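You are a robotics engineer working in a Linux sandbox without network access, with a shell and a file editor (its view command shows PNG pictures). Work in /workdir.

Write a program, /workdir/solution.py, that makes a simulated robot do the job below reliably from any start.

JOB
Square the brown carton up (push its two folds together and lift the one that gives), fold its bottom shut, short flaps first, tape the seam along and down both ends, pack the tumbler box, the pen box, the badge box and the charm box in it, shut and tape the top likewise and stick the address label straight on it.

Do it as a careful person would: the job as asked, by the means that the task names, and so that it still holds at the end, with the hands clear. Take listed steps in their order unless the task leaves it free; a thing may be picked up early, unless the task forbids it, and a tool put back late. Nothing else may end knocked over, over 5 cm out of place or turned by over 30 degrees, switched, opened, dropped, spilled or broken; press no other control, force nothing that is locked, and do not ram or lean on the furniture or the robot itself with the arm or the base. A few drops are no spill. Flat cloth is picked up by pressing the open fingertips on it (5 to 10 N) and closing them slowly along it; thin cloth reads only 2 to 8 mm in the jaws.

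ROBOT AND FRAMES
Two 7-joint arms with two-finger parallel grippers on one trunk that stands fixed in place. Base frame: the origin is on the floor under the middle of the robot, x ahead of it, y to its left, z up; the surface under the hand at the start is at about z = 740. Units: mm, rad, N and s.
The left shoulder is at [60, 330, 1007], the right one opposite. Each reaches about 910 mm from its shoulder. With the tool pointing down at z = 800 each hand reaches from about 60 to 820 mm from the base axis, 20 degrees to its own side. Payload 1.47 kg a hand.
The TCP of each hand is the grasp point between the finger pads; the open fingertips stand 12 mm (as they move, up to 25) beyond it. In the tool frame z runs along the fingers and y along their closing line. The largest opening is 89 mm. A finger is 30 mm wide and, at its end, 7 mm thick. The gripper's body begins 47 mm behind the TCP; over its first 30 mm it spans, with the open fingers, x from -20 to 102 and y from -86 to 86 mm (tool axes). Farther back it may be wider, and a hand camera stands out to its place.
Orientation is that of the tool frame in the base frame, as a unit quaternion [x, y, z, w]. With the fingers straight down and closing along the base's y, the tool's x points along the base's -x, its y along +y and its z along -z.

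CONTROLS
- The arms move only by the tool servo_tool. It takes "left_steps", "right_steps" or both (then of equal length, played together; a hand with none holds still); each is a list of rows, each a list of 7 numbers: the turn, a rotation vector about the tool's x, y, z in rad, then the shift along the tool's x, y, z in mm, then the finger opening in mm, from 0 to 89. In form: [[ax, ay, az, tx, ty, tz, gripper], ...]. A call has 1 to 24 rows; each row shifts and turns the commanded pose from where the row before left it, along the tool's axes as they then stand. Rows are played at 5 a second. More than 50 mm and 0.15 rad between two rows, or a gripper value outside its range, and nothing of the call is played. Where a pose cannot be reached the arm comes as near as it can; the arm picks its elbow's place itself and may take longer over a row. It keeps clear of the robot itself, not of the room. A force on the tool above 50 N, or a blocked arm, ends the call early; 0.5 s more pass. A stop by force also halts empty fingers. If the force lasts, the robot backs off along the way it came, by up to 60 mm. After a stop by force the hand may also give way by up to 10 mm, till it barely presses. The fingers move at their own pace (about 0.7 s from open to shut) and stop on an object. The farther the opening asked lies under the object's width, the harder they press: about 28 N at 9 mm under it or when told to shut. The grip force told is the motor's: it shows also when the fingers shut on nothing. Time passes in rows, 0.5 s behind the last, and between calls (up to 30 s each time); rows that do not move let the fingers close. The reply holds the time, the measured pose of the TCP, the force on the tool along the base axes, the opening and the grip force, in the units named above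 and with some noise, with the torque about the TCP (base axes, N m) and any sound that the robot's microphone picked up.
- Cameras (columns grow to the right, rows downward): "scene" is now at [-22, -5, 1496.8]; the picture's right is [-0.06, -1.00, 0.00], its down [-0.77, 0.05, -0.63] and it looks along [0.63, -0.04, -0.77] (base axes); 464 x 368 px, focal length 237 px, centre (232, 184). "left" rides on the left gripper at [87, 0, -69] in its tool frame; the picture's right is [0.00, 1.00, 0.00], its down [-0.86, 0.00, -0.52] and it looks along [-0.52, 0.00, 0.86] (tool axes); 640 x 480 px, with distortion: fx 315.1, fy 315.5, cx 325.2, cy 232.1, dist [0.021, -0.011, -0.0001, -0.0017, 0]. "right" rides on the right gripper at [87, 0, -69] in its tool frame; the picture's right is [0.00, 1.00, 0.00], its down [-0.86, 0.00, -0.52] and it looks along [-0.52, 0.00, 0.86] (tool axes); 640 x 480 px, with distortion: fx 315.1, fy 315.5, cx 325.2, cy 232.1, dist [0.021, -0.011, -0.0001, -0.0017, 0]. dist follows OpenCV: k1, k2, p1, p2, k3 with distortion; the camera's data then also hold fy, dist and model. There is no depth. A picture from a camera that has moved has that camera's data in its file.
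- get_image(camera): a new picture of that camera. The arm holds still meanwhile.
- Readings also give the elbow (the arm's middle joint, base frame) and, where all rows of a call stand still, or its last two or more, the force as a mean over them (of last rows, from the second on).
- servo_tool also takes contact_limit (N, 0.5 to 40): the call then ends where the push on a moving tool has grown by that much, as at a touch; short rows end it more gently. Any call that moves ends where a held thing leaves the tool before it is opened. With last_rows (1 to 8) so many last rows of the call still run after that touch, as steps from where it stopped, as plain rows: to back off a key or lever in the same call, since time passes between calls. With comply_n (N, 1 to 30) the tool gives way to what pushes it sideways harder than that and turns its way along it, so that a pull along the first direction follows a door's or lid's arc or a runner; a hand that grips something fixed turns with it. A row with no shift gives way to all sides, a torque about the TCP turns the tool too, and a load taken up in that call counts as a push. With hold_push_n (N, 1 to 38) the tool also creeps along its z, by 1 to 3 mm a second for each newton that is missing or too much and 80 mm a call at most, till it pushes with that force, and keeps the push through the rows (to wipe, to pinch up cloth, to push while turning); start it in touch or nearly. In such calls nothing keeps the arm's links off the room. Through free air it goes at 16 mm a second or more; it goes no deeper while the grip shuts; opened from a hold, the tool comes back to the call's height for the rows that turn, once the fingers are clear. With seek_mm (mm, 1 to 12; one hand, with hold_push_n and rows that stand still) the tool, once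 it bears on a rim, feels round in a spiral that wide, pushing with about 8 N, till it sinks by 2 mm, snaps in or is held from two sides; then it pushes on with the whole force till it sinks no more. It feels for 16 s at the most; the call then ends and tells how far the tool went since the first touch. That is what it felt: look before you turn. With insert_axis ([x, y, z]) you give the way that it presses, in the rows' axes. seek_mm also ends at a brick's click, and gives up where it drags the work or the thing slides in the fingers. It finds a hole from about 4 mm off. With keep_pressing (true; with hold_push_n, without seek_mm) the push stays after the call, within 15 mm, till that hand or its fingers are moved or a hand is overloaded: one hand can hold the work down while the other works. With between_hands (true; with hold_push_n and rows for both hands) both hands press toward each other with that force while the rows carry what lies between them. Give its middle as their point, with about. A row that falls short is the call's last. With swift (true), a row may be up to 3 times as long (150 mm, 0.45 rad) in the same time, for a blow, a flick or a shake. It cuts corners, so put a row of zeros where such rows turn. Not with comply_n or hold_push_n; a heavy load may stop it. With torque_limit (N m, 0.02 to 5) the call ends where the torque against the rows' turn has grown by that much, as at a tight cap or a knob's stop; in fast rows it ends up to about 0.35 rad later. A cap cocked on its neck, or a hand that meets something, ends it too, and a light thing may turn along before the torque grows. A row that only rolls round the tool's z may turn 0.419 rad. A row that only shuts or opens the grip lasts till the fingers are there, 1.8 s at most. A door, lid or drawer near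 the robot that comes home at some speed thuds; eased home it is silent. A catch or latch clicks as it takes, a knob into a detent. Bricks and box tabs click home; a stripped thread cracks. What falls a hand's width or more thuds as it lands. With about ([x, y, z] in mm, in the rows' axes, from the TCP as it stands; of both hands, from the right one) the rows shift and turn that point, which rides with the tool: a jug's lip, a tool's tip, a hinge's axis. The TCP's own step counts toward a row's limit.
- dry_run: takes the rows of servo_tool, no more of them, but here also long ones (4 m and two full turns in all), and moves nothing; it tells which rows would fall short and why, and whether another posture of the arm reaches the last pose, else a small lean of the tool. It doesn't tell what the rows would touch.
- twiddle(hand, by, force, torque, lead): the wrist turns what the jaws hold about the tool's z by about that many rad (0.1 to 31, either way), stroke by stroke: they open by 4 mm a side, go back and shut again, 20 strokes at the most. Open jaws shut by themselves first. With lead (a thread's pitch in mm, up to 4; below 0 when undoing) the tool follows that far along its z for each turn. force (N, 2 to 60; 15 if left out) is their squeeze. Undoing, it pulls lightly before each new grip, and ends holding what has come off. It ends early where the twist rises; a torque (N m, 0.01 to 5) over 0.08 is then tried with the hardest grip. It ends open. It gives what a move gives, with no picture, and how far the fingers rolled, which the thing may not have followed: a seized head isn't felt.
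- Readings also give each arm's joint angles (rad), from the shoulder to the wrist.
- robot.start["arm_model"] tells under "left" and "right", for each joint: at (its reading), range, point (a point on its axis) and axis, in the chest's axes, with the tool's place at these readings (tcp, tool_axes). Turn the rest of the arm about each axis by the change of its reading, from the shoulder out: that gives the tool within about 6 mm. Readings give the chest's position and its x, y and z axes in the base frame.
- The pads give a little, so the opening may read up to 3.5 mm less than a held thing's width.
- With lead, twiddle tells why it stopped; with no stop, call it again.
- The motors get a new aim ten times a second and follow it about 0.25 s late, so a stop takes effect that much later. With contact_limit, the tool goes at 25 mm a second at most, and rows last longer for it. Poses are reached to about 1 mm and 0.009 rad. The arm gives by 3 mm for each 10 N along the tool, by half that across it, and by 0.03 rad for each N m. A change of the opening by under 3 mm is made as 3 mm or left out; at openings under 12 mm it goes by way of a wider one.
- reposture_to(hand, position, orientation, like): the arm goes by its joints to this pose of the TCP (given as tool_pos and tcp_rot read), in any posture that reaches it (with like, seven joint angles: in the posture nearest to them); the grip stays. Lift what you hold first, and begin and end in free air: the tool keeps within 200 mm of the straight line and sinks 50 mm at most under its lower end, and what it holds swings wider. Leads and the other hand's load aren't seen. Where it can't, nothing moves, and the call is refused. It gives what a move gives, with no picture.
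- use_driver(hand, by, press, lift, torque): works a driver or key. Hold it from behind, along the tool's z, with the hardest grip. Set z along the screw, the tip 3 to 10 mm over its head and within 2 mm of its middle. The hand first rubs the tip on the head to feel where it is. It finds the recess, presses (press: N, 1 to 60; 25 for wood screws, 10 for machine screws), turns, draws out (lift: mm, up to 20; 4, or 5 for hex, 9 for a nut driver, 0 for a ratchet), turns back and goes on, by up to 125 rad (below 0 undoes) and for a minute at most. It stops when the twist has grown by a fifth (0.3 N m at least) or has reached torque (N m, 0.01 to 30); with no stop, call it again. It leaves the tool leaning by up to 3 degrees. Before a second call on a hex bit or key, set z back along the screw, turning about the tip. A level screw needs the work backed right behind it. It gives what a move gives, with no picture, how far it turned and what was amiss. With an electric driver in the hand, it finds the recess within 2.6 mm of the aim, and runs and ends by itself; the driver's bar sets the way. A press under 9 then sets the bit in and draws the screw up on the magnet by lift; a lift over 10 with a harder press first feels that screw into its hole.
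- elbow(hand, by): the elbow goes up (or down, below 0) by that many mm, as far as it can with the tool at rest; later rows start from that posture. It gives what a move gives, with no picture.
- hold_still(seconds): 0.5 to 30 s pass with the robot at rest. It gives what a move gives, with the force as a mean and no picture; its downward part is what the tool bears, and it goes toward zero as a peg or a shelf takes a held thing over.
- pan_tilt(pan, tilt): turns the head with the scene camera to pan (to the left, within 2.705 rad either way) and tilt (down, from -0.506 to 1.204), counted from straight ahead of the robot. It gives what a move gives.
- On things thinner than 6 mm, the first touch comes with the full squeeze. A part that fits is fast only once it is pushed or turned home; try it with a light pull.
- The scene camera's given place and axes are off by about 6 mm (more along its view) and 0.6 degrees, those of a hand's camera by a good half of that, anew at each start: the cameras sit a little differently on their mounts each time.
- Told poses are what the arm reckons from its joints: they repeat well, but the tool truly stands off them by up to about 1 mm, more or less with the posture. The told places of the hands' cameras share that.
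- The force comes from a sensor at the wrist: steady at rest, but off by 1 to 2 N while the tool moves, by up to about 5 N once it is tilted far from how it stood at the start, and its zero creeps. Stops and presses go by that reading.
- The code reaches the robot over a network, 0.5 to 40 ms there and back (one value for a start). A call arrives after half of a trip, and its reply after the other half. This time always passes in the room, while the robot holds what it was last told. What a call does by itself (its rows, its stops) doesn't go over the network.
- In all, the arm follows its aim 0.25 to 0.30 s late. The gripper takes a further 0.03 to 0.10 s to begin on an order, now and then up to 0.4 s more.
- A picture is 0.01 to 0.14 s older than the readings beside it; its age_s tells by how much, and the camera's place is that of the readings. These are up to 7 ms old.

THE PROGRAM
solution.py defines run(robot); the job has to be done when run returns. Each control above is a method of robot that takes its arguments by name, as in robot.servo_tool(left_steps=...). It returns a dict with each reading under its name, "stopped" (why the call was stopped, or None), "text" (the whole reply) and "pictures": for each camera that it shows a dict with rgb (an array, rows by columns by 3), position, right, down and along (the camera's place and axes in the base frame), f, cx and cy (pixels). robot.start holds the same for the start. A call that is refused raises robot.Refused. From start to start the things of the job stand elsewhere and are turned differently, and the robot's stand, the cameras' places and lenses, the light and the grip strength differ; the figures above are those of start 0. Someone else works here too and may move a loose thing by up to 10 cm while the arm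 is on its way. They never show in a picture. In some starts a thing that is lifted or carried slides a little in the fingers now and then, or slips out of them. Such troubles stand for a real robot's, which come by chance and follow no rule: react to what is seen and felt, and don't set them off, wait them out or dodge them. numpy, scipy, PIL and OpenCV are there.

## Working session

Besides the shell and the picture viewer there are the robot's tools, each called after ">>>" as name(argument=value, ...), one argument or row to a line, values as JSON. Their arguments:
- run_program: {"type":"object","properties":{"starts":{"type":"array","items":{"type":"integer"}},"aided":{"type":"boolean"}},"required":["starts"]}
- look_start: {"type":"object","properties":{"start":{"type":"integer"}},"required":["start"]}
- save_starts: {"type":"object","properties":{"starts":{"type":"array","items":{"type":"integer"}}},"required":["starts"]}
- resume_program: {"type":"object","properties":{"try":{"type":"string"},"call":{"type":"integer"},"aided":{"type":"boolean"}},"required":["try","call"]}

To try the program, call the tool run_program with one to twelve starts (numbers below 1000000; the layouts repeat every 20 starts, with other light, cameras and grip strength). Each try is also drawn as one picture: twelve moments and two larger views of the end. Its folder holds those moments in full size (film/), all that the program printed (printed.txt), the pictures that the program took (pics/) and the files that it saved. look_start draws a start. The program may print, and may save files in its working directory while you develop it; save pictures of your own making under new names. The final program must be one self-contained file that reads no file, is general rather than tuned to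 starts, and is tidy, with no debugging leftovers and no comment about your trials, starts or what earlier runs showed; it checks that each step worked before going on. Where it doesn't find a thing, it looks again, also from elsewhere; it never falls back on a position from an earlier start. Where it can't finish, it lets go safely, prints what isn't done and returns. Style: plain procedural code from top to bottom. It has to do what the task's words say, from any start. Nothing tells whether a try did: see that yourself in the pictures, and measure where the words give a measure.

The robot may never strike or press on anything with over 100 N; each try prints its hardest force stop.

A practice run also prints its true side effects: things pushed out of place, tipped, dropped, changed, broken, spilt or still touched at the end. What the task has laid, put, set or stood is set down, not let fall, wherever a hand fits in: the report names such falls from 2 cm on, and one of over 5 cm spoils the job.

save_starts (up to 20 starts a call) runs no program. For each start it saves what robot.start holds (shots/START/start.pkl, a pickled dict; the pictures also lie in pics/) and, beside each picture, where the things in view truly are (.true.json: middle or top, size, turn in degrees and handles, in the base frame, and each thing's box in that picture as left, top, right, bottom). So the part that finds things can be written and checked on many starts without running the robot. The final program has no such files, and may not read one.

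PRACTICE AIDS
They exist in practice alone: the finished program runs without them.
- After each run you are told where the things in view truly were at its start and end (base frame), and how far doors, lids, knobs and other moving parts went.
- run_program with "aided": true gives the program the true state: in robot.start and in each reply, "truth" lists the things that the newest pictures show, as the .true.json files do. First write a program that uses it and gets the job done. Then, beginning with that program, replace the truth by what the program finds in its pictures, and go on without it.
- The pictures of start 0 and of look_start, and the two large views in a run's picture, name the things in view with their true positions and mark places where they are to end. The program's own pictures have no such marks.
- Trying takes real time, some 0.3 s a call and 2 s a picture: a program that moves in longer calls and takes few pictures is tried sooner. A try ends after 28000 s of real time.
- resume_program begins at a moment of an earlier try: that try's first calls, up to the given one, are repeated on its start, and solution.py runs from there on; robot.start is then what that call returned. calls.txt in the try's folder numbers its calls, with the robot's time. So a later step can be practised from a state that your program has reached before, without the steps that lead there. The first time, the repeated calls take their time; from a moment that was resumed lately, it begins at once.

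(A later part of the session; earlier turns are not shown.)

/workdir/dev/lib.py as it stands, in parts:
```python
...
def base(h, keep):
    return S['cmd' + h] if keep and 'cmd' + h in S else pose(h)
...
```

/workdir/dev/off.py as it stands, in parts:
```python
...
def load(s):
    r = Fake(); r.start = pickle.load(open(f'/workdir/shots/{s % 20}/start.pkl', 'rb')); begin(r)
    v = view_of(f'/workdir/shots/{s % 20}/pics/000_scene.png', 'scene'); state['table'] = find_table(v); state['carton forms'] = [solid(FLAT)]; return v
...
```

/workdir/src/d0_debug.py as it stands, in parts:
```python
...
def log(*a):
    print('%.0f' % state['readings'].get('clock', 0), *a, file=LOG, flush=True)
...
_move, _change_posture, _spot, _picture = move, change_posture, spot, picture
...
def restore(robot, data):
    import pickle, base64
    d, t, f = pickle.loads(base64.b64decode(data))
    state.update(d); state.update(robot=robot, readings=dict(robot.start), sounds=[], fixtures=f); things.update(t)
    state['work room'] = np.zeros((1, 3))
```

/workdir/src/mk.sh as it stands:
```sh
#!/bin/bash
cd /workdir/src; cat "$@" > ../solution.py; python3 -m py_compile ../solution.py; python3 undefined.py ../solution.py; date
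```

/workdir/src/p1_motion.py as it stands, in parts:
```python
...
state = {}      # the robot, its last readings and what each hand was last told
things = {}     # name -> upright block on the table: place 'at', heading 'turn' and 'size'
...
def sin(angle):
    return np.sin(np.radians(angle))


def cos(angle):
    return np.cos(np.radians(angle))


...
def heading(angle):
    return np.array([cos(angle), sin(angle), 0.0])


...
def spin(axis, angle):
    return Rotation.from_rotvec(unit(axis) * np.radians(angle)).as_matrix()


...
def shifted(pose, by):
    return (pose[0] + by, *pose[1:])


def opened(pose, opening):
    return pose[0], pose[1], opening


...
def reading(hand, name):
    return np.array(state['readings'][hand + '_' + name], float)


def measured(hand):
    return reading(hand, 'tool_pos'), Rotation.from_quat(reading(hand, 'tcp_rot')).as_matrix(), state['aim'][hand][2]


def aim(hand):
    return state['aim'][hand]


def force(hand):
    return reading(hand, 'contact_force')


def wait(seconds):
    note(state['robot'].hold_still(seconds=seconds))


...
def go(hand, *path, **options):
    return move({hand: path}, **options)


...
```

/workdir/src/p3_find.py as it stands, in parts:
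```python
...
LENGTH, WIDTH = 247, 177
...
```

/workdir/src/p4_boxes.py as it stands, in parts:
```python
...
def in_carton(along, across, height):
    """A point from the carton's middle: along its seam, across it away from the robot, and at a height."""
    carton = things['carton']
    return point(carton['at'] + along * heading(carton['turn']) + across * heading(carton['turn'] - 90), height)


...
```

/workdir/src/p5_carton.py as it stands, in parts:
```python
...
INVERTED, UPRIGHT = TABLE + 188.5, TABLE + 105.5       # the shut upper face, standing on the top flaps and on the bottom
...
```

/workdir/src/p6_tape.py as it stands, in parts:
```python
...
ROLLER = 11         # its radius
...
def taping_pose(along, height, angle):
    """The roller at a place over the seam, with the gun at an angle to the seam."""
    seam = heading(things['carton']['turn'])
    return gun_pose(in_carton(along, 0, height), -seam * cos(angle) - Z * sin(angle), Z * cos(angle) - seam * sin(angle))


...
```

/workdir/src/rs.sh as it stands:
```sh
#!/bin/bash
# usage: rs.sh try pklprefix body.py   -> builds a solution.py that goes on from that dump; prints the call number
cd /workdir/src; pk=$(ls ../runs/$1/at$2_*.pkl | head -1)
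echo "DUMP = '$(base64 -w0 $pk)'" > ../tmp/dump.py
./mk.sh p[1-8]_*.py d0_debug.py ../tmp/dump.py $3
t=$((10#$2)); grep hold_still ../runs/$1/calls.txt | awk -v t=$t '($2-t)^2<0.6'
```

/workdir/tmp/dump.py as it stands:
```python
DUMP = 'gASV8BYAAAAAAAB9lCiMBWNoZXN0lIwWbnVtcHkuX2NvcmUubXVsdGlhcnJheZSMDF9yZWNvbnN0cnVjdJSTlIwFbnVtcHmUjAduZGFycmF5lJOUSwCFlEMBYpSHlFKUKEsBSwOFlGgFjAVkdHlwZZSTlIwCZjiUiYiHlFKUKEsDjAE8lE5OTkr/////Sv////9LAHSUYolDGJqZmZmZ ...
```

View /workdir/tmp/m.png

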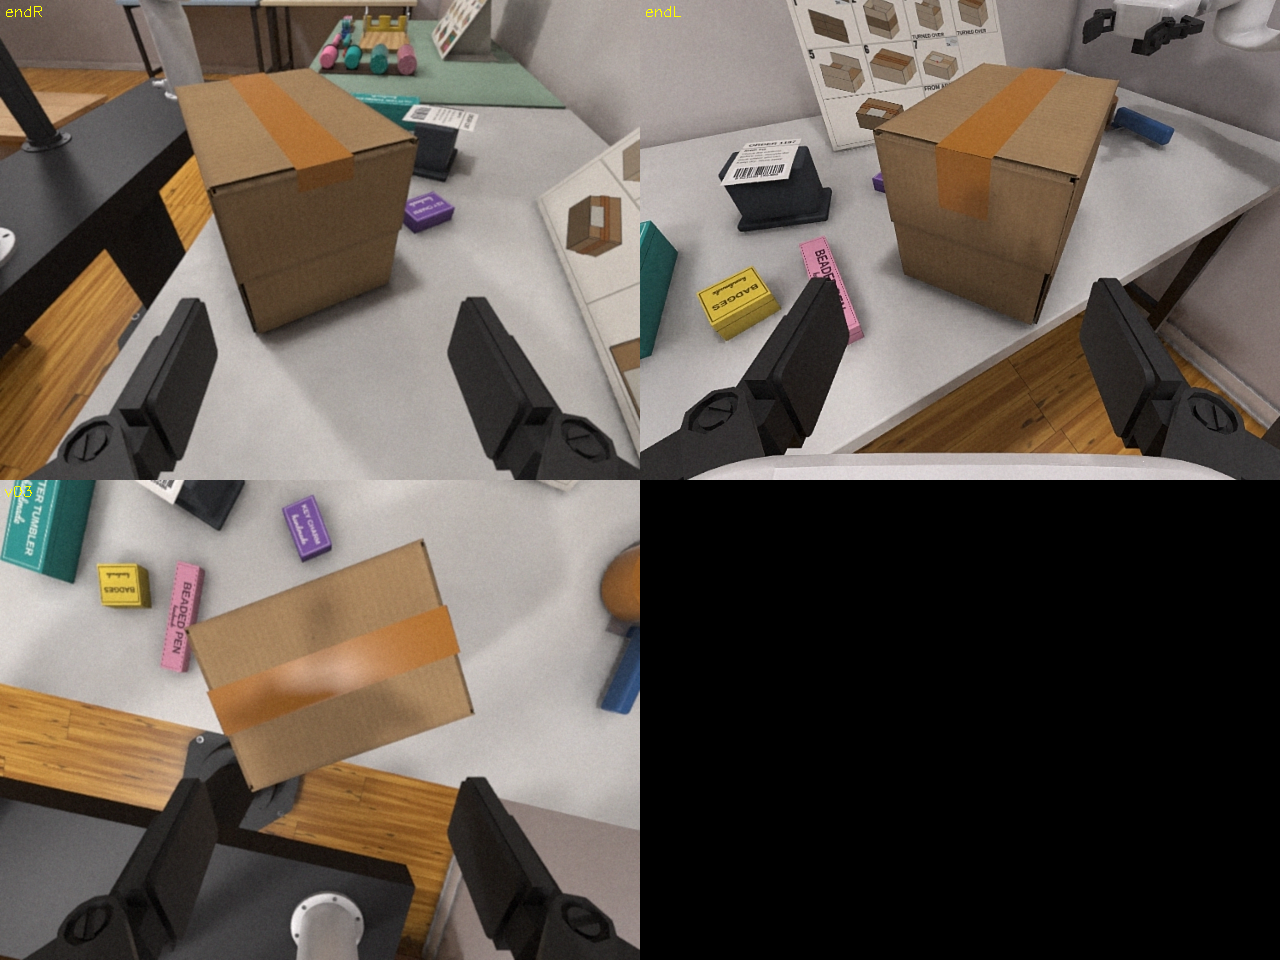

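```bash
cd /workdir/src; awk '$2>388 && $2<398' ../runs/033_start3/calls.txt; cat > ../dev/r2.py <<'E'
def run(robot):
    restore(robot, DUMP); top = INVERTED
    state['aim']['right'] = opened(measured('right'), 0); state['aim']['left'] = opened(measured('left'), 76)
    state['gun rest'] = 0
    seam = heading(things['carton']['turn']); across = heading(things['carton']['turn'] - 90)
    def probe(along, height, angle, slope, yaw=0, most=16):
        normal = seam * cos(slope) + Z * sin(slope); base = taping_pose(along, height, angle); c = in_carton(along, 0, height)
        R = spin(np.cross(normal, across), yaw); base = (c + R @ (base[0] - c), R @ base[1], 0)
        _move({'right': [shifted(base, 25 * normal), shifted(base, 3 * normal)]}); wait(0.5); tare = force('right')
        log('PROBE', along, height - top, angle, slope, yaw)
        d = 0
        while d < 40:
            d += 1.3 if slope == 90 else 1.8
            _move({'right': [shifted(base, -d * normal)]}); f = force('right') - tare; m = measured('right')
            rv = np.degrees(Rotation.from_matrix(m[1] @ base[1].T).as_rotvec()); dp = m[0] - aim('right')[0]
            log('  d %.1f' % d, 'F(s,a,z)', np.array([f @ seam, f @ across, f[2]]), 'rot', np.array([rv @ seam, rv @ across, rv[2]]), 'dp', np.array([dp @ seam, dp @ across, dp[2]]), 'w %.1f' % reading('right', 'width'), state['sounds'][-1].strip()[:20])
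            if 'rip' in state['sounds'][-1] or reading('right', 'width') > 26 or f @ normal > most: break
        _move({'right': [shifted(base, 15 * normal), shifted(base, 110 * normal + 30 * Z), shifted(base, 25 * normal)]}); log('  off', state['sounds'][-1].strip()[:20])
    end = LENGTH / 2 + ROLLER
    for angle, yaw in ((155, 0), (135, 0), (135, 5), (135, -5), (115, 0), (95, 0)):
        probe(-end, top - 40, angle, 180, yaw)
    go('right', taping_pose(-165, top + 40, 95))
    for angle in (80, 110):
        probe(-95, top + ROLLER, angle, 90)
E
./rs.sh 032_start3 0338 ../dev/r2.py
```

```text
165 388.8 s hold_still
166 391.1 s servo_tool
167 392.1 s hold_still
168 395.1 s servo_tool
169 396.9 s servo_tool
170 397.6 s servo_tool
undefined Spy line 1552
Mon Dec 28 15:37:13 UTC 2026
136 338.0 s hold_still
```

>>> resume_program(
  try="033_start3",
  call=168,
)

```text
start 3: the program ran to its end; ended at 592 s after 225 calls; force stops 0; side effects: oc carton back bottom is still touched; oc carton front bottom is still touched; oc gun is still touched; picture: runs/034_start3/film.png
truly, at the start (base frame, mm): brown carton middle [521.0, -339.0, 742.0], turned -9.0 degrees; tumbler box middle [607.0, 193.0, 768.0], turned 175.0 degrees; brown carton inside top [514.0, -383.0, 828.0], turned -9.0 degrees; pen box middle [525.0, -36.0, 752.0], turned -20.0 degrees; badge box middle [538.0, 88.0, 755.0], turned 104.0 degrees; charm box middle [678.0, -153.0, 752.0], turned -145.0 degrees; address label middle [705.0, 17.0, 830.0], turned -108.0 degrees; brown carton left bottom flap middle [472.0, -423.0, 749.0], turned to 0.0 degrees (shut 90.0, open 0.0); brown carton left wall middle [486.0, -334.0, 749.0], turned to 2.0 degrees (shut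 90.0, open 0.0); brown carton front bottom flap middle [506.0, -432.0, 742.0], turned to 0.0 degrees (shut 90.0, open 0.0); brown carton left top flap middle [500.0, -245.0, 749.0], turned to 0.0 degrees (shut 90.0, open 0.0); label block middle [705.0, 17.0, 785.0], turned -108.0 degrees; brown carton front top flap middle [536.0, -247.0, 742.0], turned to 0.0 degrees (shut 90.0, open 0.0); brown carton back bottom flap middle [674.0, -459.0, 752.0], turned to 0.0 degrees (shut 90.0, open 0.0); brown carton back wall middle [689.0, -366.0, 752.0], turned to 178.0 degrees (shut 90.0, open 0.0); brown carton back top flap middle [703.0, -273.0, 752.0], turned to 0.0 degrees (shut 90.0, open 0.0)
truly, at the end (base frame, mm): brown carton middle [409.0, -247.0, 876.0], turned -52.0 degrees; tumbler box middle [607.0, 193.0, 768.0], turned 175.0 degrees; brown carton inside top [478.0, -194.0, 921.0], turned -52.0 degrees; pen box middle [513.0, 1.0, 752.0], turned 180.0 degrees; charm box middle [678.0, -153.0, 752.0], turned -145.0 degrees; address label middle [705.0, 17.0, 830.0], turned -108.0 degrees; brown carton left bottom flap middle [429.0, -128.0, 923.0], turned to 89.7 degrees (shut 90.0, open 0.0); brown carton front bottom flap middle [443.0, -220.0, 927.0], turned to 90.0 degrees (shut 90.0, open 0.0); brown carton back bottom flap middle [508.0, -162.0, 927.0], turned to 90.0 degrees (shut 90.0, open 0.0); blue tape gun middle [594.0, -381.0, 1081.0], turned 89.0 degrees; brown carton left wall middle [401.0, -95.0, 876.0], turned to 92.1 degrees (shut 90.0, open 0.0); brown carton left top flap middle [402.0, -95.0, 787.0], turned to 0.3 degrees (shut 90.0, open 0.0); brown carton front top flap middle [409.0, -247.0, 783.0], turned to 0.5 degrees (shut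 90.0, open 0.0); label block middle [705.0, 17.0, 785.0], turned -108.0 degrees
truly, parts that move: brown carton left bottom flap turns from 90 (shut) to 0 (open) degrees: 0 at the start, 0 to 90 on the way, 89.7 at the end; brown carton left wall turns from 90 (shut) to 0 (open) degrees: 2 at the start, 2 to 92.1 on the way, 92.1 at the end; brown carton front bottom flap turns from 90 (shut) to 0 (open) degrees: 0 at the start, 0 to 90.3 on the way, 90 at the end; brown carton left top flap turns from 90 (shut) to 0 (open) degrees: 0 at the start, 0 to 0.3 on the way, 0.3 at the end; brown carton front top flap turns from 90 (shut) to 0 (open) degrees: 0 at the start, 0 to 2.3 on the way, 0.5 at the end; brown carton back bottom flap turns from 90 (shut) to 0 (open) degrees: 0 at the start, 0 to 90.3 on the way, 90 at the end; brown carton back wall turns from 90 (shut) to 0 (open) degrees: 178 at the start, 87.9 to 178 on the way, 87.9 at the end; brown carton back top flap turns from 90 (shut) to 0 (open) degrees: 0 at the start, 0 to 0.7 on the way, 0.7 at the end
```

```bash
cd /workdir/runs/034_start3; cat printed.txt; cut -c1-150 log.txt
```

```text
398 PROBE -134.5 -40.0 155 180 0
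398   d 1.8 F(s,a,z) [-5.8 -0.3  0.4] rot [-0.1 -0.9 -0.7] dp [-4.8 -3.1  0. ] w 22.1 
399   d 3.6 F(s,a,z) [-7.  -0.1  0.5] rot [-0.2 -1.  -0.8] dp [-6.1 -3.1  0.6] w 22.1 
400   d 5.4 F(s,a,z) [-8.7  0.   0.7] rot [-0.2 -1.1 -1.3] dp [-6.8 -3.8  0.6] w 22.1 
401   d 7.2 F(s,a,z) [-9.5  0.5  0.7] rot [-0.3 -1.3 -1.4] dp [-7.6 -4.   0.6] w 22.1 
401   d 9.0 F(s,a,z) [-9.9  0.9  0.9] rot [-0.3 -1.4 -1.5] dp [-8.7 -4.1  1.1] w 22.1 
402   d 10.8 F(s,a,z) [-10.2   1.1   0.1] rot [-0.2 -1.5 -1.7] dp [-8.4 -4.5  0.5] w 22.1 
403   d 12.6 F(s,a,z) [-11.1   1.5   0.2] rot [-0.3 -1.8 -2. ] dp [-9.3 -4.7  0.9] w 22.1 
404   d 14.4 F(s,a,z) [-10.8   1.5   0.2] rot [-0.3 -1.9 -2. ] dp [-9.5 -4.2  1.2] w 22.1 
404   d 16.2 F(s,a,z) [-10.    1.8  -0.4] rot [-0.3 -1.8 -2. ] dp [-8.5 -4.5  1. ] w 22.1 
405   d 18.0 F(s,a,z) [-10.    2.2  -0.3] rot [-0.3 -1.8 -2. ] dp [-8.5 -3.9  0.5] w 22.3 
406   d 19.8 F(s,a,z) [-10.3   2.4  -0.5] rot [-0.3 -1.8 -2.2] dp [-9.1 -3.6  1. ] w 22.3 
407   d 21.6 F(s,a,z) [-11.    2.   -0.1] rot [-0.3 -1.8 -2.3] dp [-9.3 -4.5  0.7] w 22.3 
408   d 23.4 F(s,a,z) [-6.4  2.  -0.5] rot [-0.2 -1.3 -1.6] dp [-6.  -2.5  0.2] w 22.3 
409   d 25.2 F(s,a,z) [-6.2  1.5 -0.1] rot [-0.2 -1.2 -1.5] dp [-6.3 -2.5  0.3] w 22.3 
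411   d 27.0 F(s,a,z) [-5.9  1.4 -0.8] rot [-0.2 -1.3 -1.3] dp [-5.6 -1.9  0.9] w 22.3 
412   d 28.8 F(s,a,z) [-6.5  1.5 -0.5] rot [-0.2 -1.4 -1.5] dp [-6.8 -2.5  1.1] w 22.3 
412   d 30.6 F(s,a,z) [-5.9  1.6 -0.5] rot [-0.2 -1.2 -1.4] dp [-5.  -2.1  0.7] w 22.3 
413   d 32.4 F(s,a,z) [-5.7  1.3 -0.2] rot [-0.2 -1.1 -1.3] dp [-5.3 -2.1  0.9] w 22.3 
414   d 34.2 F(s,a,z) [-5.4  1.4 -0.1] rot [-0.2 -1.1 -1.3] dp [-5.4 -2.2  0.5] w 22.1 
415   d 36.0 F(s,a,z) [-4.9  1.1  0. ] rot [-0.3 -0.9 -1.1] dp [-4.6 -1.6  0.6] w 22.1 
415   d 37.8 F(s,a,z) [-4.5  1.1  0.1] rot [-0.3 -0.8 -1.2] dp [-4.9 -2.3  0.8] w 22.1 
416   d 39.6 F(s,a,z) [-4.3  1.  -0.3] rot [-0.3 -0.9 -1.1] dp [-4.4 -2.   0.8] w 22.1 
417   d 41.4 F(s,a,z) [-4.3  0.7 -0.2] rot [-0.3 -0.9 -1.1] dp [-4.6 -2.2  1.1] w 22.1 
420   off 
422 PROBE -134.5 -40.0 135 180 0
423   d 1.8 F(s,a,z) [ 0.1  0.1 -0.1] rot [0.  0.  0.2] dp [-0.8  0.1  0.2] w 22.1 
424   d 3.6 F(s,a,z) [ 0.1 -0.   0. ] rot [0.  0.  0.2] dp [-0.9 -0.   0.6] w 22.1 
425   d 5.4 F(s,a,z) [0.1 0.1 0.1] rot [0.  0.  0.2] dp [-0.2 -0.8  0.7] w 22.1 
426   d 7.2 F(s,a,z) [0.1 0.1 0.1] rot [0.  0.  0.2] dp [-0.5 -0.5 -0.3] w 22.1 
426   d 9.0 F(s,a,z) [-0.1  0.1  0.2] rot [0.  0.  0.2] dp [-0.8 -0.5 -0. ] w 22.1 
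427   d 10.8 F(s,a,z) [0.1 0.1 0.1] rot [0.  0.  0.2] dp [-1.  -0.2  0.3] w 22.1 
428   d 12.6 F(s,a,z) [0.1 0.2 0.1] rot [0.  0.  0.2] dp [-0.5 -0.6  0.7] w 22.1 
429   d 14.4 F(s,a,z) [ 0.1 -0.1  0.1] rot [0.  0.  0.2] dp [-0.7 -0.7  0.7] w 22.1 
429   d 16.2 F(s,a,z) [0.3 0.2 0. ] rot [0.  0.  0.2] dp [-0.8 -0.5  1. ] w 22.1 
430   d 18.0 F(s,a,z) [ 0.1 -0.1  0. ] rot [0.  0.  0.2] dp [-0.4 -1.2  0.2] w 22.1 
431   d 19.8 F(s,a,z) [ 0.1 -0.1  0.2] rot [0.  0.  0.2] dp [-1.  -1.1  0.3] w 22.1 
432   d 21.6 F(s,a,z) [ 0.2  0.1 -0.1] rot [0.  0.  0.2] dp [-0.9 -0.7  0.8] w 22.1 
433   d 23.4 F(s,a,z) [ 0.1  0.2 -0.1] rot [0.  0.  0.2] dp [-1.1 -0.6  1. ] w 22.1 
433   d 25.2 F(s,a,z) [0.  0.1 0.1] rot [0.  0.  0.2] dp [-0.4 -1.1  1.3] w 22.1 
434   d 27.0 F(s,a,z) [-0.1  0.1  0.1] rot [0.  0.  0.2] dp [-0.6 -1.   0.3] w 22.1 
435   d 28.8 F(s,a,z) [-0.1  0.2  0. ] rot [0.  0.  0.2] dp [-0.7 -0.5  0.6] w 22.1 
436   d 30.6 F(s,a,z) [-0.3 -0.1  0.3] rot [0.  0.  0.2] dp [-0.9 -0.6  0.5] w 22.1 
436   d 32.4 F(s,a,z) [0.  0.  0.2] rot [0.  0.  0.2] dp [-0.3 -1.3  0.9] w 22.1 
437   d 34.2 F(s,a,z) [ 0.1 -0.   0. ] rot [0.  0.  0.2] dp [-0.8 -1.   1.1] w 22.1 
439   d 36.0 F(s,a,z) [-1.4  0.2  0. ] rot [ 0.  -0.2  0. ] dp [-1.1 -1.7  0.6] w 22.1 
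440   d 37.8 F(s,a,z) [-3.4  0.5  0.4] rot [-0.1 -0.6 -0.2] dp [-1.5 -2.4  1. ] w 22.1 
440   d 39.6 F(s,a,z) [-4.4  0.4  0.5] rot [ 0.  -0.8 -0.4] dp [-2.8 -2.7  0.7] w 22.1 
441   d 41.4 F(s,a,z) [-5.6  0.7  0.4] rot [ 0.  -1.2 -0.5] dp [-3.5 -3.3  1.8] w 22.1 
443   off 
446 PROBE -134.5 -40.0 135 180 5
446   d 1.8 F(s,a,z) [-0.   0.2  0.1] rot [0.  0.  0.2] dp [ 0.5 -1.3  1.2] w 22.1 
447   d 3.6 F(s,a,z) [-0.2  0.3  0. ] rot [0.  0.  0.2] dp [ 0.3 -1.1  1.3] w 22.1 
448   d 5.4 F(s,a,z) [ 0.1  0.2 -0.1] rot [0.  0.  0.2] dp [ 0.5 -1.1  0.7] w 22.1 
449   d 7.2 F(s,a,z) [ 0.   0.  -0.1] rot [0.  0.  0.2] dp [ 0.6 -1.3  1.3] w 22.1 
450   d 9.0 F(s,a,z) [-0.1  0.2 -0.2] rot [0.  0.  0.2] dp [ 0.5 -1.   1.3] w 22.1 
450   d 10.8 F(s,a,z) [-0.1  0.3 -0.3] rot [0.  0.  0.2] dp [ 0.2 -1.   0.3] w 22.1 
451   d 12.6 F(s,a,z) [-0.1  0.1 -0.2] rot [0.  0.1 0.1] dp [ 0.8 -1.3  0.8] w 22.1 
452   d 14.4 F(s,a,z) [-0.3  0.1 -0.1] rot [-0.1  0.   0.2] dp [ 0.6 -1.4  1.4] w 22.1 
452   d 16.2 F(s,a,z) [ 0.   0.1 -0.3] rot [0.  0.  0.2] dp [ 0.5 -1.2  1.4] w 22.1 
453   d 18.0 F(s,a,z) [0.  0.1 0.1] rot [-0.1  0.   0.2] dp [ 0.7 -0.6  1.5] w 22.1 
454   d 19.8 F(s,a,z) [ 0.   0.4 -0.1] rot [0.  0.  0.2] dp [ 0.7 -0.4  1.5] w 22.1 
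455   d 21.6 F(s,a,z) [-0.1  0.1 -0.1] rot [0.  0.  0.2] dp [ 1.1 -0.2  1.1] w 22.1 
456   d 23.4 F(s,a,z) [-0.1  0.4  0.2] rot [0.  0.  0.2] dp [ 0.3 -0.7  1.5] w 22.1 
456   d 25.2 F(s,a,z) [-0.2  0.1  0.1] rot [0.  0.  0.2] dp [ 1.1 -1.3  1. ] w 22.1 
457   d 27.0 F(s,a,z) [-0.1  0.2 -0.1] rot [0.  0.  0.2] dp [ 0.8 -0.8  1.2] w 22.1 
458   d 28.8 F(s,a,z) [-0.2  0.5 -0.1] rot [0.  0.  0.2] dp [ 0.5 -1.   1.5] w 22.1 
459   d 30.6 F(s,a,z) [0.  0.4 0. ] rot [0.  0.  0.2] dp [ 0.8 -0.8  1.1] w 22.1 
459   d 32.4 F(s,a,z) [0.1 0.3 0.1] rot [0.  0.  0.2] dp [ 0.2 -0.6  1.4] w 22.1 
460   d 34.2 F(s,a,z) [-2.8  0.5  0.3] rot [-0.2 -0.5 -0.1] dp [-0.5 -1.1  1.2] w 22.1 
461   d 36.0 F(s,a,z) [-3.5  0.8 -0.2] rot [-0.2 -0.9 -0.3] dp [-1.4 -1.7  2.4] w 22.1 
462   d 37.8 F(s,a,z) [-4.9  0.6  0.2] rot [-0.2 -1.  -0.4] dp [-2.9 -2.   2.9] w 22.1 
462   d 39.6 F(s,a,z) [-6.6  1.   0.8] rot [-0.2 -1.3 -0.7] dp [-3.2 -2.2  3. ] w 22.1 
463   d 41.4 F(s,a,z) [-6.7  1.3  0.1] rot [-0.2 -1.4 -0.8] dp [-4.  -2.5  2.7] w 22.1 
466   off 
468 PROBE -134.5 -40.0 135 180 -5
469   d 1.8 F(s,a,z) [-0.2 -0.1 -0.2] rot [0.1 0.1 0.2] dp [ 0.2 -0.2  2. ] w 22.1 
470   d 3.6 F(s,a,z) [-0.1 -0.3 -0.1] rot [0.1 0.1 0.2] dp [-0.1 -0.3  2. ] w 22.1 
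471   d 5.4 F(s,a,z) [ 0.1 -0.1 -0.3] rot [0.1 0.1 0.2] dp [ 0.5 -0.7  2.3] w 22.1 
472   d 7.2 F(s,a,z) [-0.  -0.1 -0.1] rot [0.1 0.1 0.2] dp [ 0.2 -0.3  1.4] w 22.1 
472   d 9.0 F(s,a,z) [-0.1 -0.1  0.1] rot [0.1 0.1 0.2] dp [0.1 0.1 2.1] w 22.1 
473   d 10.8 F(s,a,z) [-0.  -0.1  0.1] rot [0.1 0.1 0.2] dp [ 0.4 -0.6  2.2] w 22.1 
474   d 12.6 F(s,a,z) [-0.1 -0.3  0.1] rot [0.1 0.1 0.2] dp [ 0.5 -0.5  2.2] w 22.1 
475   d 14.4 F(s,a,z) [ 0.1 -0.3  0. ] rot [0.1 0.1 0.2] dp [ 0.2 -0.4  1.8] w 22.1 
475   d 16.2 F(s,a,z) [ 0.1 -0.2  0.1] rot [0.1 0.1 0.2] dp [ 0.  -0.2  2.1] w 22.1 
476   d 18.0 F(s,a,z) [0.1 0.1 0.2] rot [0.1 0.1 0.2] dp [ 0.1 -0.1  2.3] w 22.1 
477   d 19.8 F(s,a,z) [-0.1  0.   0. ] rot [0.1 0.1 0.2] dp [ 0.7 -0.7  2.5] w 22.1 
478   d 21.6 F(s,a,z) [ 0.1 -0.  -0.1] rot [0.1 0.1 0.2] dp [ 0.2 -0.6  1.5] w 22.1 
478   d 23.4 F(s,a,z) [ 0.2 -0.1 -0.2] rot [0.1 0.1 0.2] dp [ 0.4 -0.5  1.9] w 22.1 
479   d 25.2 F(s,a,z) [ 0.   0.  -0.2] rot [0.1 0.1 0.2] dp [ 0.2 -0.2  1.9] w 22.1 
480   d 27.0 F(s,a,z) [ 0.   0.  -0.1] rot [0.1 0.1 0.2] dp [ 0.8 -0.6  2.3] w 22.1 
481   d 28.8 F(s,a,z) [-0.1 -0.1 -0.3] rot [0.1 0.1 0.2] dp [ 0.6 -0.6  1.6] w 22.1 
482   d 30.6 F(s,a,z) [-0.2 -0.1 -0.4] rot [0.1 0.1 0.2] dp [ 1.  -0.1  2.2] w 22.1 
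482   d 32.4 F(s,a,z) [-0.3 -0.2 -0.2] rot [0.1 0.1 0.2] dp [ 0.8 -0.   2.4] w 22.1 
483   d 34.2 F(s,a,z) [ 0.1 -0.1 -0.2] rot [0.1 0.1 0.2] dp [ 1.2 -0.5  2.3] w 22.1 
484   d 36.0 F(s,a,z) [ 0.  -0.2 -0.1] rot [0.1 0.1 0.2] dp [ 1.2 -0.3  1.4] w 22.1 
484   d 37.8 F(s,a,z) [-0.2 -0.   0. ] rot [ 0.  -0.   0.3] dp [ 0.2 -0.1  2.2] w 22.1 
485   d 39.6 F(s,a,z) [-2.6 -0.2  0.3] rot [-0.1 -0.4 -0.2] dp [-0.4 -0.8  2.2] w 22.1 
486   d 41.4 F(s,a,z) [-3.7  0.1  0.1] rot [-0.1 -0.6 -0.3] dp [-1.4 -1.   2.8] w 22.1 
488   off 
491 PROBE -134.5 -40.0 115 180 0
491   d 1.8 F(s,a,z) [-0.1 -0.2 -0.1] rot [-0.  -0.1  0.3] dp [ 1.3 -0.6  1.8] w 22.1 
492   d 3.6 F(s,a,z) [-0.1 -0.1 -0.1] rot [-0.  -0.1  0.3] dp [ 0.8 -0.5  1.8] w 22.1 
493   d 5.4 F(s,a,z) [-0.1 -0.1 -0.1] rot [-0.  -0.1  0.3] dp [ 0.8 -0.2  2.1] w 22.1 
494   d 7.2 F(s,a,z) [-0.1 -0.2  0. ] rot [-0.  -0.1  0.3] dp [ 1.4 -0.6  2.3] w 22.1 
494   d 9.0 F(s,a,z) [-0.2 -0.1 -0.3] rot [-0.  -0.1  0.3] dp [ 1.4 -0.4  1.3] w 22.1 
495   d 10.8 F(s,a,z) [ 0.1 -0.3 -0.2] rot [-0.  -0.1  0.3] dp [ 0.9 -0.1  1.8] w 22.1 
496   d 12.6 F(s,a,z) [ 0.2 -0.1 -0.1] rot [-0.  -0.1  0.3] dp [ 1.1 -0.1  1.7] w 22.1 
497   d 14.4 F(s,a,z) [-0.  -0.1  0.1] rot [-0.  -0.1  0.3] dp [ 1.6 -0.8  1.5] w 22.1 
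498   d 16.2 F(s,a,z) [-0.  -0.1  0.2] rot [-0.  -0.1  0.3] dp [ 1.6 -0.6  0.8] w 22.1 
498   d 18.0 F(s,a,z) [-0.  -0.1  0. ] rot [-0.  -0.1  0.3] dp [ 0.8 -1.1  1.1] w 22.1 
499   d 19.8 F(s,a,z) [ 0.1 -0.1 -0.2] rot [-0.  -0.1  0.3] dp [ 0.8 -0.7  1.4] w 22.1 
500   d 21.6 F(s,a,z) [-0.1  0.1 -0.2] rot [-0.  -0.1  0.3] dp [ 0.6 -0.5  1.5] w 22.1 
501   d 23.4 F(s,a,z) [-0.2 -0.1  0. ] rot [-0.  -0.1  0.3] dp [ 1.4 -0.9  1.6] w 22.1 
502   d 25.2 F(s,a,z) [-0.1  0.  -0.2] rot [-0.  -0.1  0.3] dp [ 1.  -0.5  1.2] w 22.1 
502   d 27.0 F(s,a,z) [-0.1  0.2  0. ] rot [-0.  -0.1  0.3] dp [ 1.1 -0.2  0.7] w 22.1 
503   d 28.8 F(s,a,z) [-0.2 -0.   0. ] rot [-0.  -0.1  0.3] dp [ 1.1 -0.   0.8] w 22.1 
504   d 30.6 F(s,a,z) [-0.1 -0.1 -0.3] rot [-0.  -0.1  0.3] dp [ 1.8 -0.4  1.1] w 22.1 
505   d 32.4 F(s,a,z) [-0.1  0.  -0.3] rot [-0.  -0.1  0.3] dp [ 0.8 -1.2  1. ] w 22.1 
505   d 34.2 F(s,a,z) [-0.1  0.2 -0.2] rot [-0.  -0.1  0.3] dp [ 0.7 -0.6  1.2] w 22.1 
506   d 36.0 F(s,a,z) [-0.7  0.5 -0.1] rot [-0.  -0.1  0.3] dp [ 0.4 -0.5  1.3] w 22.1 
507   d 37.8 F(s,a,z) [-2.3  0.4 -0.3] rot [-0.  -0.4 -0. ] dp [-0.2 -1.5  1.2] w 22.1 
508   d 39.6 F(s,a,z) [-3.2  0.1 -0.1] rot [-0.1 -0.8 -0.1] dp [-1.  -0.8  1.7] w 22.1 
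508   d 41.4 F(s,a,z) [-4.3  0.7  0.3] rot [-0.3 -1.1 -0.3] dp [-1.5 -1.8  2.4] w 22.1 
511   off 
513 PROBE -134.5 -40.0 95 180 0
514   d 1.8 F(s,a,z) [-0.1  0.  -0.1] rot [-0.1  0.   0.2] dp [ 1.1 -0.6  0.8] w 22.1 
514   d 3.6 F(s,a,z) [-0.1  0.1 -0.1] rot [-0.2  0.1  0.2] dp [ 1.3 -0.9  0.5] w 22.1 
515   d 5.4 F(s,a,z) [-0.1  0.3 -0.2] rot [-0.2  0.1  0.2] dp [ 1.4 -0.8  0.2] w 22.1 
516   d 7.2 F(s,a,z) [-0.1  0.2 -0.2] rot [-0.2  0.1  0.2] dp [ 1.1 -0.5  0.6] w 22.1 
517   d 9.0 F(s,a,z) [-0.1  0.  -0.1] rot [-0.1  0.   0.2] dp [ 0.8 -0.3  0.7] w 22.1 
518   d 10.8 F(s,a,z) [-0.   0.2 -0.3] rot [-0.1  0.   0.3] dp [ 1.5 -0.8  0.9] w 22.1 
518   d 12.6 F(s,a,z) [-0.2  0.1 -0.3] rot [-0.1  0.1  0.2] dp [ 1.3 -0.7  1. ] w 22.1 
519   d 14.4 F(s,a,z) [-0.1  0.1 -0.2] rot [-0.2  0.1  0.2] dp [ 0.9 -0.3  0.7] w 22.1 
520   d 16.2 F(s,a,z) [ 0.1  0.1 -0.2] rot [-0.2  0.1  0.2] dp [ 1.4 -0.4  0.7] w 22.1 
521   d 18.0 F(s,a,z) [-0.1  0.1 -0.1] rot [-0.2  0.1  0.2] dp [ 1.1 -0.4  0.6] w 22.1 
521   d 19.8 F(s,a,z) [-0.1  0.1 -0.1] rot [-0.2  0.1  0.2] dp [1.1 0.  0.7] w 22.1 
522   d 21.6 F(s,a,z) [-0.2  0.2 -0.2] rot [-0.2  0.1  0.2] dp [1.  0.1 0.7] w 22.1 
523   d 23.4 F(s,a,z) [-0.2  0.3  0. ] rot [-0.1  0.1  0.2] dp [ 1.5 -0.5  0.8] w 22.1 
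524   d 25.2 F(s,a,z) [-0.2  0.3 -0.1] rot [-0.2  0.1  0.2] dp [ 1.2 -0.2  0.9] w 22.1 
524   d 27.0 F(s,a,z) [-0.4  0.2 -0.2] rot [-0.2  0.1  0.2] dp [ 1.2 -0.   0.9] w 22.1 
525   d 28.8 F(s,a,z) [-0.3  0.1 -0.3] rot [-0.2  0.1  0.2] dp [1.  0.2 0.7] w 22.1 
526   d 30.6 F(s,a,z) [-0.2  0.3 -0.1] rot [-0.1  0.1  0.2] dp [ 1.6 -0.6  1. ] w 22.1 
527   d 32.4 F(s,a,z) [ 0.1  0.3 -0.1] rot [-0.1  0.1  0.2] dp [ 1.5 -0.4  1.1] w 22.1 
528   d 34.2 F(s,a,z) [ 0.1  0.3 -0.2] rot [-0.1  0.1  0.2] dp [1.4 0.3 1. ] w 22.1 
528   d 36.0 F(s,a,z) [-0.8  0.3  0.1] rot [-0.1 -0.1  0.3] dp [0.7 0.3 1.2] w 22.1 
529   d 37.8 F(s,a,z) [-2.5  0.2  0.2] rot [-0.2 -0.5  0.1] dp [ 0.4 -0.4  1.6] w 22.1 
530   d 39.6 F(s,a,z) [-2.9  0.3 -0.2] rot [-0.1 -0.8  0.1] dp [-0.5 -0.2  0.5] w 22.1 
531   d 41.4 F(s,a,z) [-3.8  0.2  0.2] rot [-0.2 -1.1 -0.1] dp [-0.7 -0.6  1.1] w 22.1 
533   off 
534 run<<module> r [ 599 -408 1153] F[ 0.3 -0.4 -4.3] w22.1 g20  
536 PROBE -95 11.0 80 90 0
537   d 1.3 F(s,a,z) [-0.   0.6  0.1] rot [-0.1  0.2  0. ] dp [ 1.7 -0.9  0.7] w 22.1 
538   d 2.6 F(s,a,z) [-0.3  0.3  0. ] rot [-0.1  0.2  0.1] dp [ 0.9 -1.2  0.9] w 22.1 
539   d 3.9 F(s,a,z) [-0.2  0.3  0. ] rot [-0.1  0.2  0. ] dp [ 0.9 -1.   0.7] w 22.1 
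539   d 5.2 F(s,a,z) [-0.1  0.4  0. ] rot [-0.1  0.2  0. ] dp [ 1.1 -0.9  0.7] w 22.1 
540   d 6.5 F(s,a,z) [-0.1  0.4  0.2] rot [-0.1  0.2  0. ] dp [ 1.3 -0.7  1.2] w 22.1 
541   d 7.8 F(s,a,z) [-0.1  0.4  0.1] rot [-0.1  0.2  0. ] dp [ 0.8 -1.1  1.3] w 22.1 
542   d 9.1 F(s,a,z) [-0.6  0.1  0.9] rot [-0.1  0.1  0.1] dp [ 0.5 -1.1  1.2] w 22.1 
543   d 10.4 F(s,a,z) [-1.6  0.6  1.6] rot [-0.2 -0.2 -0. ] dp [ 0.5 -1.4  2.1] w 22.1 
543   d 11.7 F(s,a,z) [-1.9  0.6  1.6] rot [-0.3 -0.4 -0.1] dp [-0.1 -1.1  1.6] w 22.1 
544   d 13.0 F(s,a,z) [-3.   0.6  2. ] rot [-0.2 -0.6 -0.2] dp [ 0.7 -1.1  1.7] w 22.1 
545   d 14.3 F(s,a,z) [-2.9  0.6  1.3] rot [-0.2 -0.6 -0.2] dp [-0.1 -0.9  1.7] w 22.1 
546   d 15.6 F(s,a,z) [-3.2  0.8  0.6] rot [-0.4 -0.7 -0.1] dp [ 0.1 -1.5  0.9] w 22.1 
546   d 16.9 F(s,a,z) [-3.3  0.6  0.5] rot [-0.2 -0.6 -0.2] dp [-0.3 -1.   0.9] w 22.1 
547   d 18.2 F(s,a,z) [-3.5  0.8  0.6] rot [-0.2 -0.7 -0. ] dp [-0.  -1.2  0.7] w 22.1 
548   d 19.5 F(s,a,z) [-3.9  0.5  0.2] rot [-0.1 -0.9 -0.2] dp [ 0.6 -1.4  0.5] w 22.1 
549   d 20.8 F(s,a,z) [-3.2  0.6  0.3] rot [-0.2 -0.7 -0. ] dp [ 0.1 -1.3  0.5] w 22.1 
550   d 22.1 F(s,a,z) [-3.2  0.6  0.4] rot [-0.2 -0.7 -0.2] dp [ 0.1 -1.3  1.6] w 22.1 
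550   d 23.4 F(s,a,z) [-3.6  0.9  0.1] rot [-0.2 -0.7 -0.2] dp [ 0.1 -1.5  0. ] w 22.1 
551   d 24.7 F(s,a,z) [-3.6  0.9  0.2] rot [-0.2 -0.7 -0.2] dp [ 0.1 -1.5  1.3] w 22.1 
552   d 26.0 F(s,a,z) [-3.4  0.3  0.6] rot [-0.2 -0.7 -0.2] dp [ 0.1 -1.6  1.1] w 22.1 
552   d 27.3 F(s,a,z) [-3.   0.6  0.5] rot [-0.1 -0.6 -0. ] dp [-0.3 -1.7  1. ] w 22.1 
553   d 28.6 F(s,a,z) [-3.3  0.6  0.7] rot [-0.2 -0.8 -0.1] dp [ 0.2 -1.6  1.3] w 22.1 
554   d 29.9 F(s,a,z) [-2.8  0.5  0.4] rot [-0.1 -0.5 -0.1] dp [-0.5 -1.8  0.8] w 22.1 
555   d 31.2 F(s,a,z) [-3.2  0.5  0.7] rot [-0.2 -0.6 -0.2] dp [-0.4 -1.7  1.1] w 22.1 
556   d 32.5 F(s,a,z) [-2.9  0.6  0.5] rot [-0.1 -0.6 -0.3] dp [-0.4 -1.2  0.8] w 22.1 
556   d 33.8 F(s,a,z) [-3.1  0.6  0.4] rot [-0.2 -0.6 -0.3] dp [-0.5 -1.8  1.8] w 22.1 
557   d 35.1 F(s,a,z) [-2.9  0.8  0.2] rot [-0.1 -0.5 -0.1] dp [-0.5 -1.8  1.2] w 22.1 
558   d 36.4 F(s,a,z) [-3.   0.4  0.5] rot [-0.2 -0.6 -0.2] dp [-0.1 -1.7  2.1] w 22.1 
559   d 37.7 F(s,a,z) [-3.1  0.4  0.4] rot [-0.3 -0.5 -0.2] dp [-0.4 -1.7  1.7] w 22.1 
559   d 39.0 F(s,a,z) [-2.9  0.6  0.3] rot [-0.2 -0.6 -0.2] dp [-0.  -1.6  2.2] w 22.1 
560   d 40.3 F(s,a,z) [-3.2  0.8  0.7] rot [-0.3 -0.8 -0.2] dp [ 0.2 -1.4  2. ] w 22.1 
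563   off 
566 PROBE -95 11.0 110 90 0
567   d 1.3 F(s,a,z) [-0.1  0.1  0.2] rot [-0.1 -0.2  0.2] dp [ 0.9 -1.3  1.7] w 22.1 
568   d 2.6 F(s,a,z) [0.  0.  0.2] rot [-0.  -0.2  0.3] dp [ 1.2 -1.1  2.4] w 22.1 
568   d 3.9 F(s,a,z) [0.  0.1 0. ] rot [-0.  -0.2  0.3] dp [ 2.2 -1.4  2.6] w 22.1 
569   d 5.2 F(s,a,z) [ 0.1  0.1 -0.1] rot [-0.  -0.2  0.3] dp [ 1.8 -1.3  2. ] w 22.1 
570   d 6.5 F(s,a,z) [ 0.1  0.1 -0.1] rot [-0.  -0.2  0.3] dp [ 1.7 -1.4  2.1] w 22.1 
571   d 7.8 F(s,a,z) [0.1 0.1 0.1] rot [-0.  -0.2  0.3] dp [ 1.6 -1.1  2.3] w 22.1 
572   d 9.1 F(s,a,z) [-0.6 -0.   1. ] rot [-0.1 -0.2  0.2] dp [ 1.3 -1.   3.1] w 22.1 
572   d 10.4 F(s,a,z) [-2.2  0.4  2.8] rot [-0.3 -0.3  0.1] dp [ 0.7 -1.9  3.5] w 22.1 
573   d 11.7 F(s,a,z) [-3.6  0.4  2.5] rot [-0.4 -0.8 -0.2] dp [ 0.4 -2.5  2.9] w 22.1 
574   d 13.0 F(s,a,z) [-3.5  0.3  1.4] rot [-0.1 -1.  -0.2] dp [ 0.1 -1.6  2.4] w 22.1 
575   d 14.3 F(s,a,z) [-3.2  0.3  0.4] rot [-0.1 -1.1 -0.2] dp [ 0.3 -2.   1.3] w 22.1 
575   d 15.6 F(s,a,z) [-3.2  0.6  0.4] rot [-0.1 -1.  -0.1] dp [ 0.3 -2.3  1.7] w 22.1 
576   d 16.9 F(s,a,z) [-3.6  0.4  0.3] rot [-0.2 -1.1 -0.2] dp [ 0.6 -2.2  1.5] w 22.1 
577   d 18.2 F(s,a,z) [-3.4  0.5  0.2] rot [-0.2 -1.2 -0.1] dp [ 0.4 -2.5  0.9] w 22.1 
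578   d 19.5 F(s,a,z) [-3.6  0.4  0.3] rot [-0.  -1.3 -0.1] dp [ 0.7 -2.   1.6] w 22.1 
578   d 20.8 F(s,a,z) [-3.4  0.4  0.3] rot [-0.  -1.1 -0.2] dp [ 0.7 -2.4  1.3] w 22.1 
579   d 22.1 F(s,a,z) [-3.8  0.3  0.4] rot [-0.2 -1.3 -0.1] dp [ 0.6 -2.2  1.2] w 22.1 
580   d 23.4 F(s,a,z) [-3.5  0.4  0.3] rot [-0.2 -1.1 -0.2] dp [ 0.6 -2.7  1.9] w 22.1 
581   d 24.7 F(s,a,z) [-3.7  0.2  0.6] rot [-0.2 -1.1 -0.2] dp [ 0.5 -2.4  1.4] w 22.1 
582   d 26.0 F(s,a,z) [-3.5  0.3  0.5] rot [-0.2 -1.2 -0.1] dp [ 0.5 -2.7  1. ] w 22.1 
582   d 27.3 F(s,a,z) [-3.7  0.2  0.6] rot [-0.  -1.2 -0.2] dp [ 0.9 -2.1  1.7] w 22.1 
583   d 28.6 F(s,a,z) [-3.4  0.3  0.6] rot [-0.2 -1.2 -0.1] dp [ 0.5 -2.5  1.3] w 22.1 
584   d 29.9 F(s,a,z) [-3.5  0.3  0.6] rot [-0.1 -1.2 -0.2] dp [ 0.8 -2.2  0.9] w 22.1 
584   d 31.2 F(s,a,z) [-3.4  0.5  0.5] rot [-0.2 -1.1 -0.2] dp [ 0.7 -2.4  1.5] w 22.1 
585   d 32.5 F(s,a,z) [-3.9  0.3  0.5] rot [-0.2 -1.1 -0.2] dp [ 0.8 -2.3  1.3] w 22.1 
586   d 33.8 F(s,a,z) [-3.7  0.2  0.4] rot [-0.2 -1.2 -0.2] dp [ 0.8 -2.8  0.7] w 22.1 
587   d 35.1 F(s,a,z) [-3.9  0.2  0.5] rot [-0.2 -1.3 -0.1] dp [ 1.  -2.5  1.5] w 22.1 
588   d 36.4 F(s,a,z) [-3.9  0.3  0.4] rot [-0.2 -1.1 -0.2] dp [ 0.9 -3.   1.2] w 22.1 
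588   d 37.7 F(s,a,z) [-4.1  0.3  0.5] rot [-0.2 -1.3 -0.1] dp [ 1.  -2.6  1.2] w 22.1 
589   d 39.0 F(s,a,z) [-3.8  0.3  0.5] rot [-0.3 -1.2 -0.1] dp [ 0.9 -3.   2. ] w 22.1 
590   d 40.3 F(s,a,z) [-4.3  0.3  0.6] rot [-0.3 -1.3 -0.2] dp [ 1.2 -2.5  1.6] w 22.1 
592   off 
```

View /workdir/runs/034_start3/film.png

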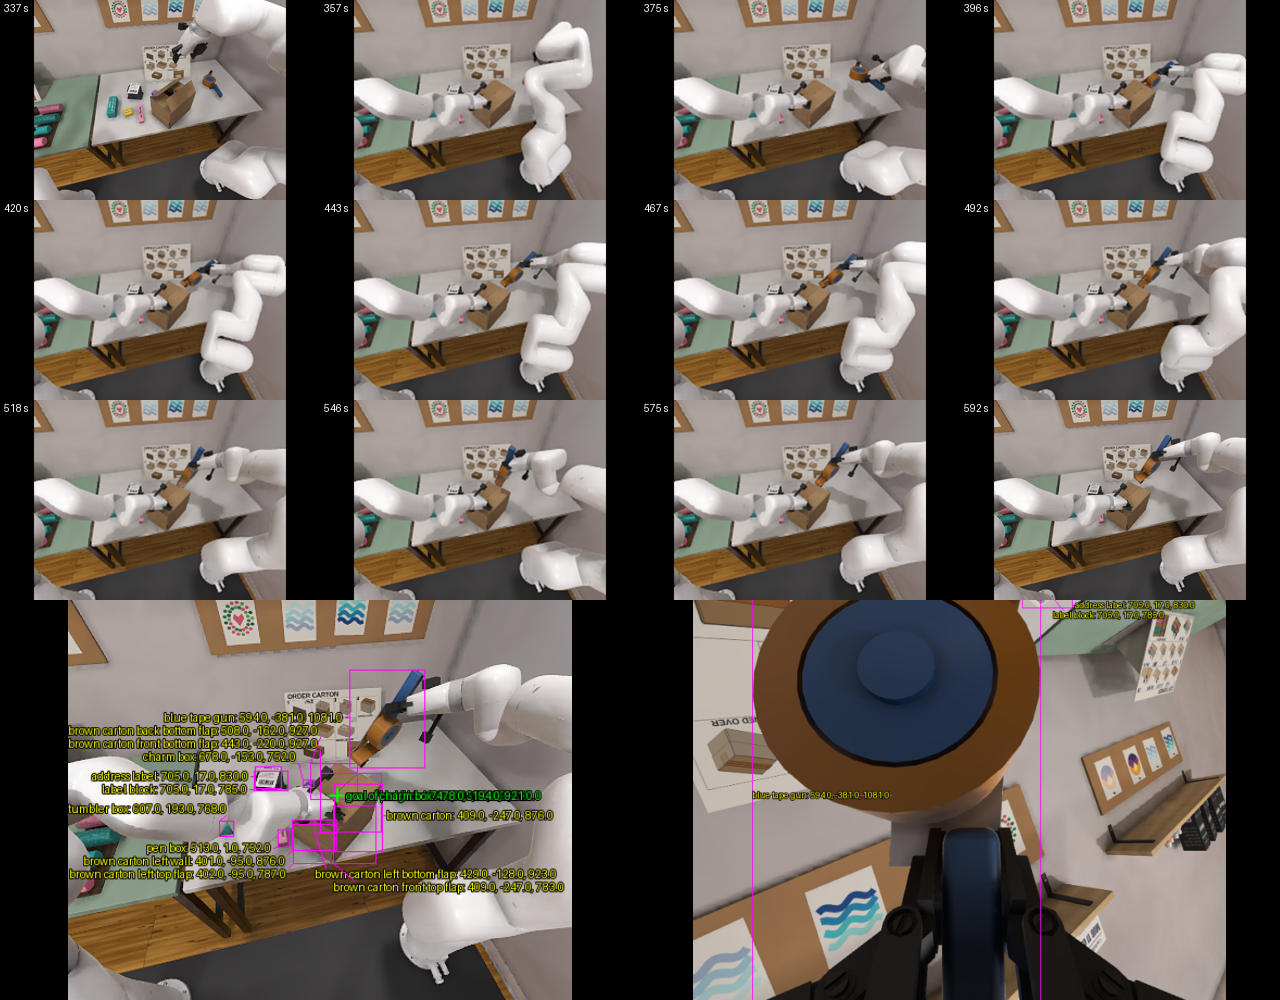

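```bash
cd /workdir/runs; awk '$2>362 && $2<390' 033_start3/calls.txt; grep -A8 "== put_gun_back" 032_start7/log.txt | cut -c1-120 | head -9; python3 - <<'E'
import json,glob
for t in json.load(open(glob.glob('/workdir/shots/0/pics/*scene*.true.json')[0]))['things']:
    if 'gun' in t['name']: print(t)
E
```

```text
150 363.8 s servo_tool
151 363.8 s get_image
152 366.5 s servo_tool
153 368.6 s servo_tool
154 370.6 s servo_tool
155 372.1 s servo_tool
156 375.5 s servo_tool
157 376.4 s servo_tool
158 380.3 s reposture_to
159 381.3 s servo_tool
160 382.1 s servo_tool
161 383.1 s hold_still
162 385.0 s servo_tool
163 386.0 s hold_still
164 387.8 s servo_tool
165 388.8 s hold_still
377 == put_gun_back
382 travel<put_gun_back r [ 452 -567 1021] F[-1.5 -0.6 -5.4] w22  
384 put_gun_back<tape_seam r [ 536 -620  813] F[-1.7 -1.5 -5.5] w22  
384 == set_down right 56
386 set_down<put_gun_back r [ 536 -620  785] F[-1.7 -1.1 -5.5] w22  
389 set_down<put_gun_back r [ 535 -620  773] F[-1.7 -0.9 -3.8] w22  STOP stopped in row 12 (right hand): the force on th
390 set_jaws<set_down r [ 536 -620  773] F[-1.8 -1.1 -1.4] w55  
390    -> set_down 0.6
392 back_off<put_gun_back r [ 481 -630  868] F[-1.6 -1.3 -1.6] w55  
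```

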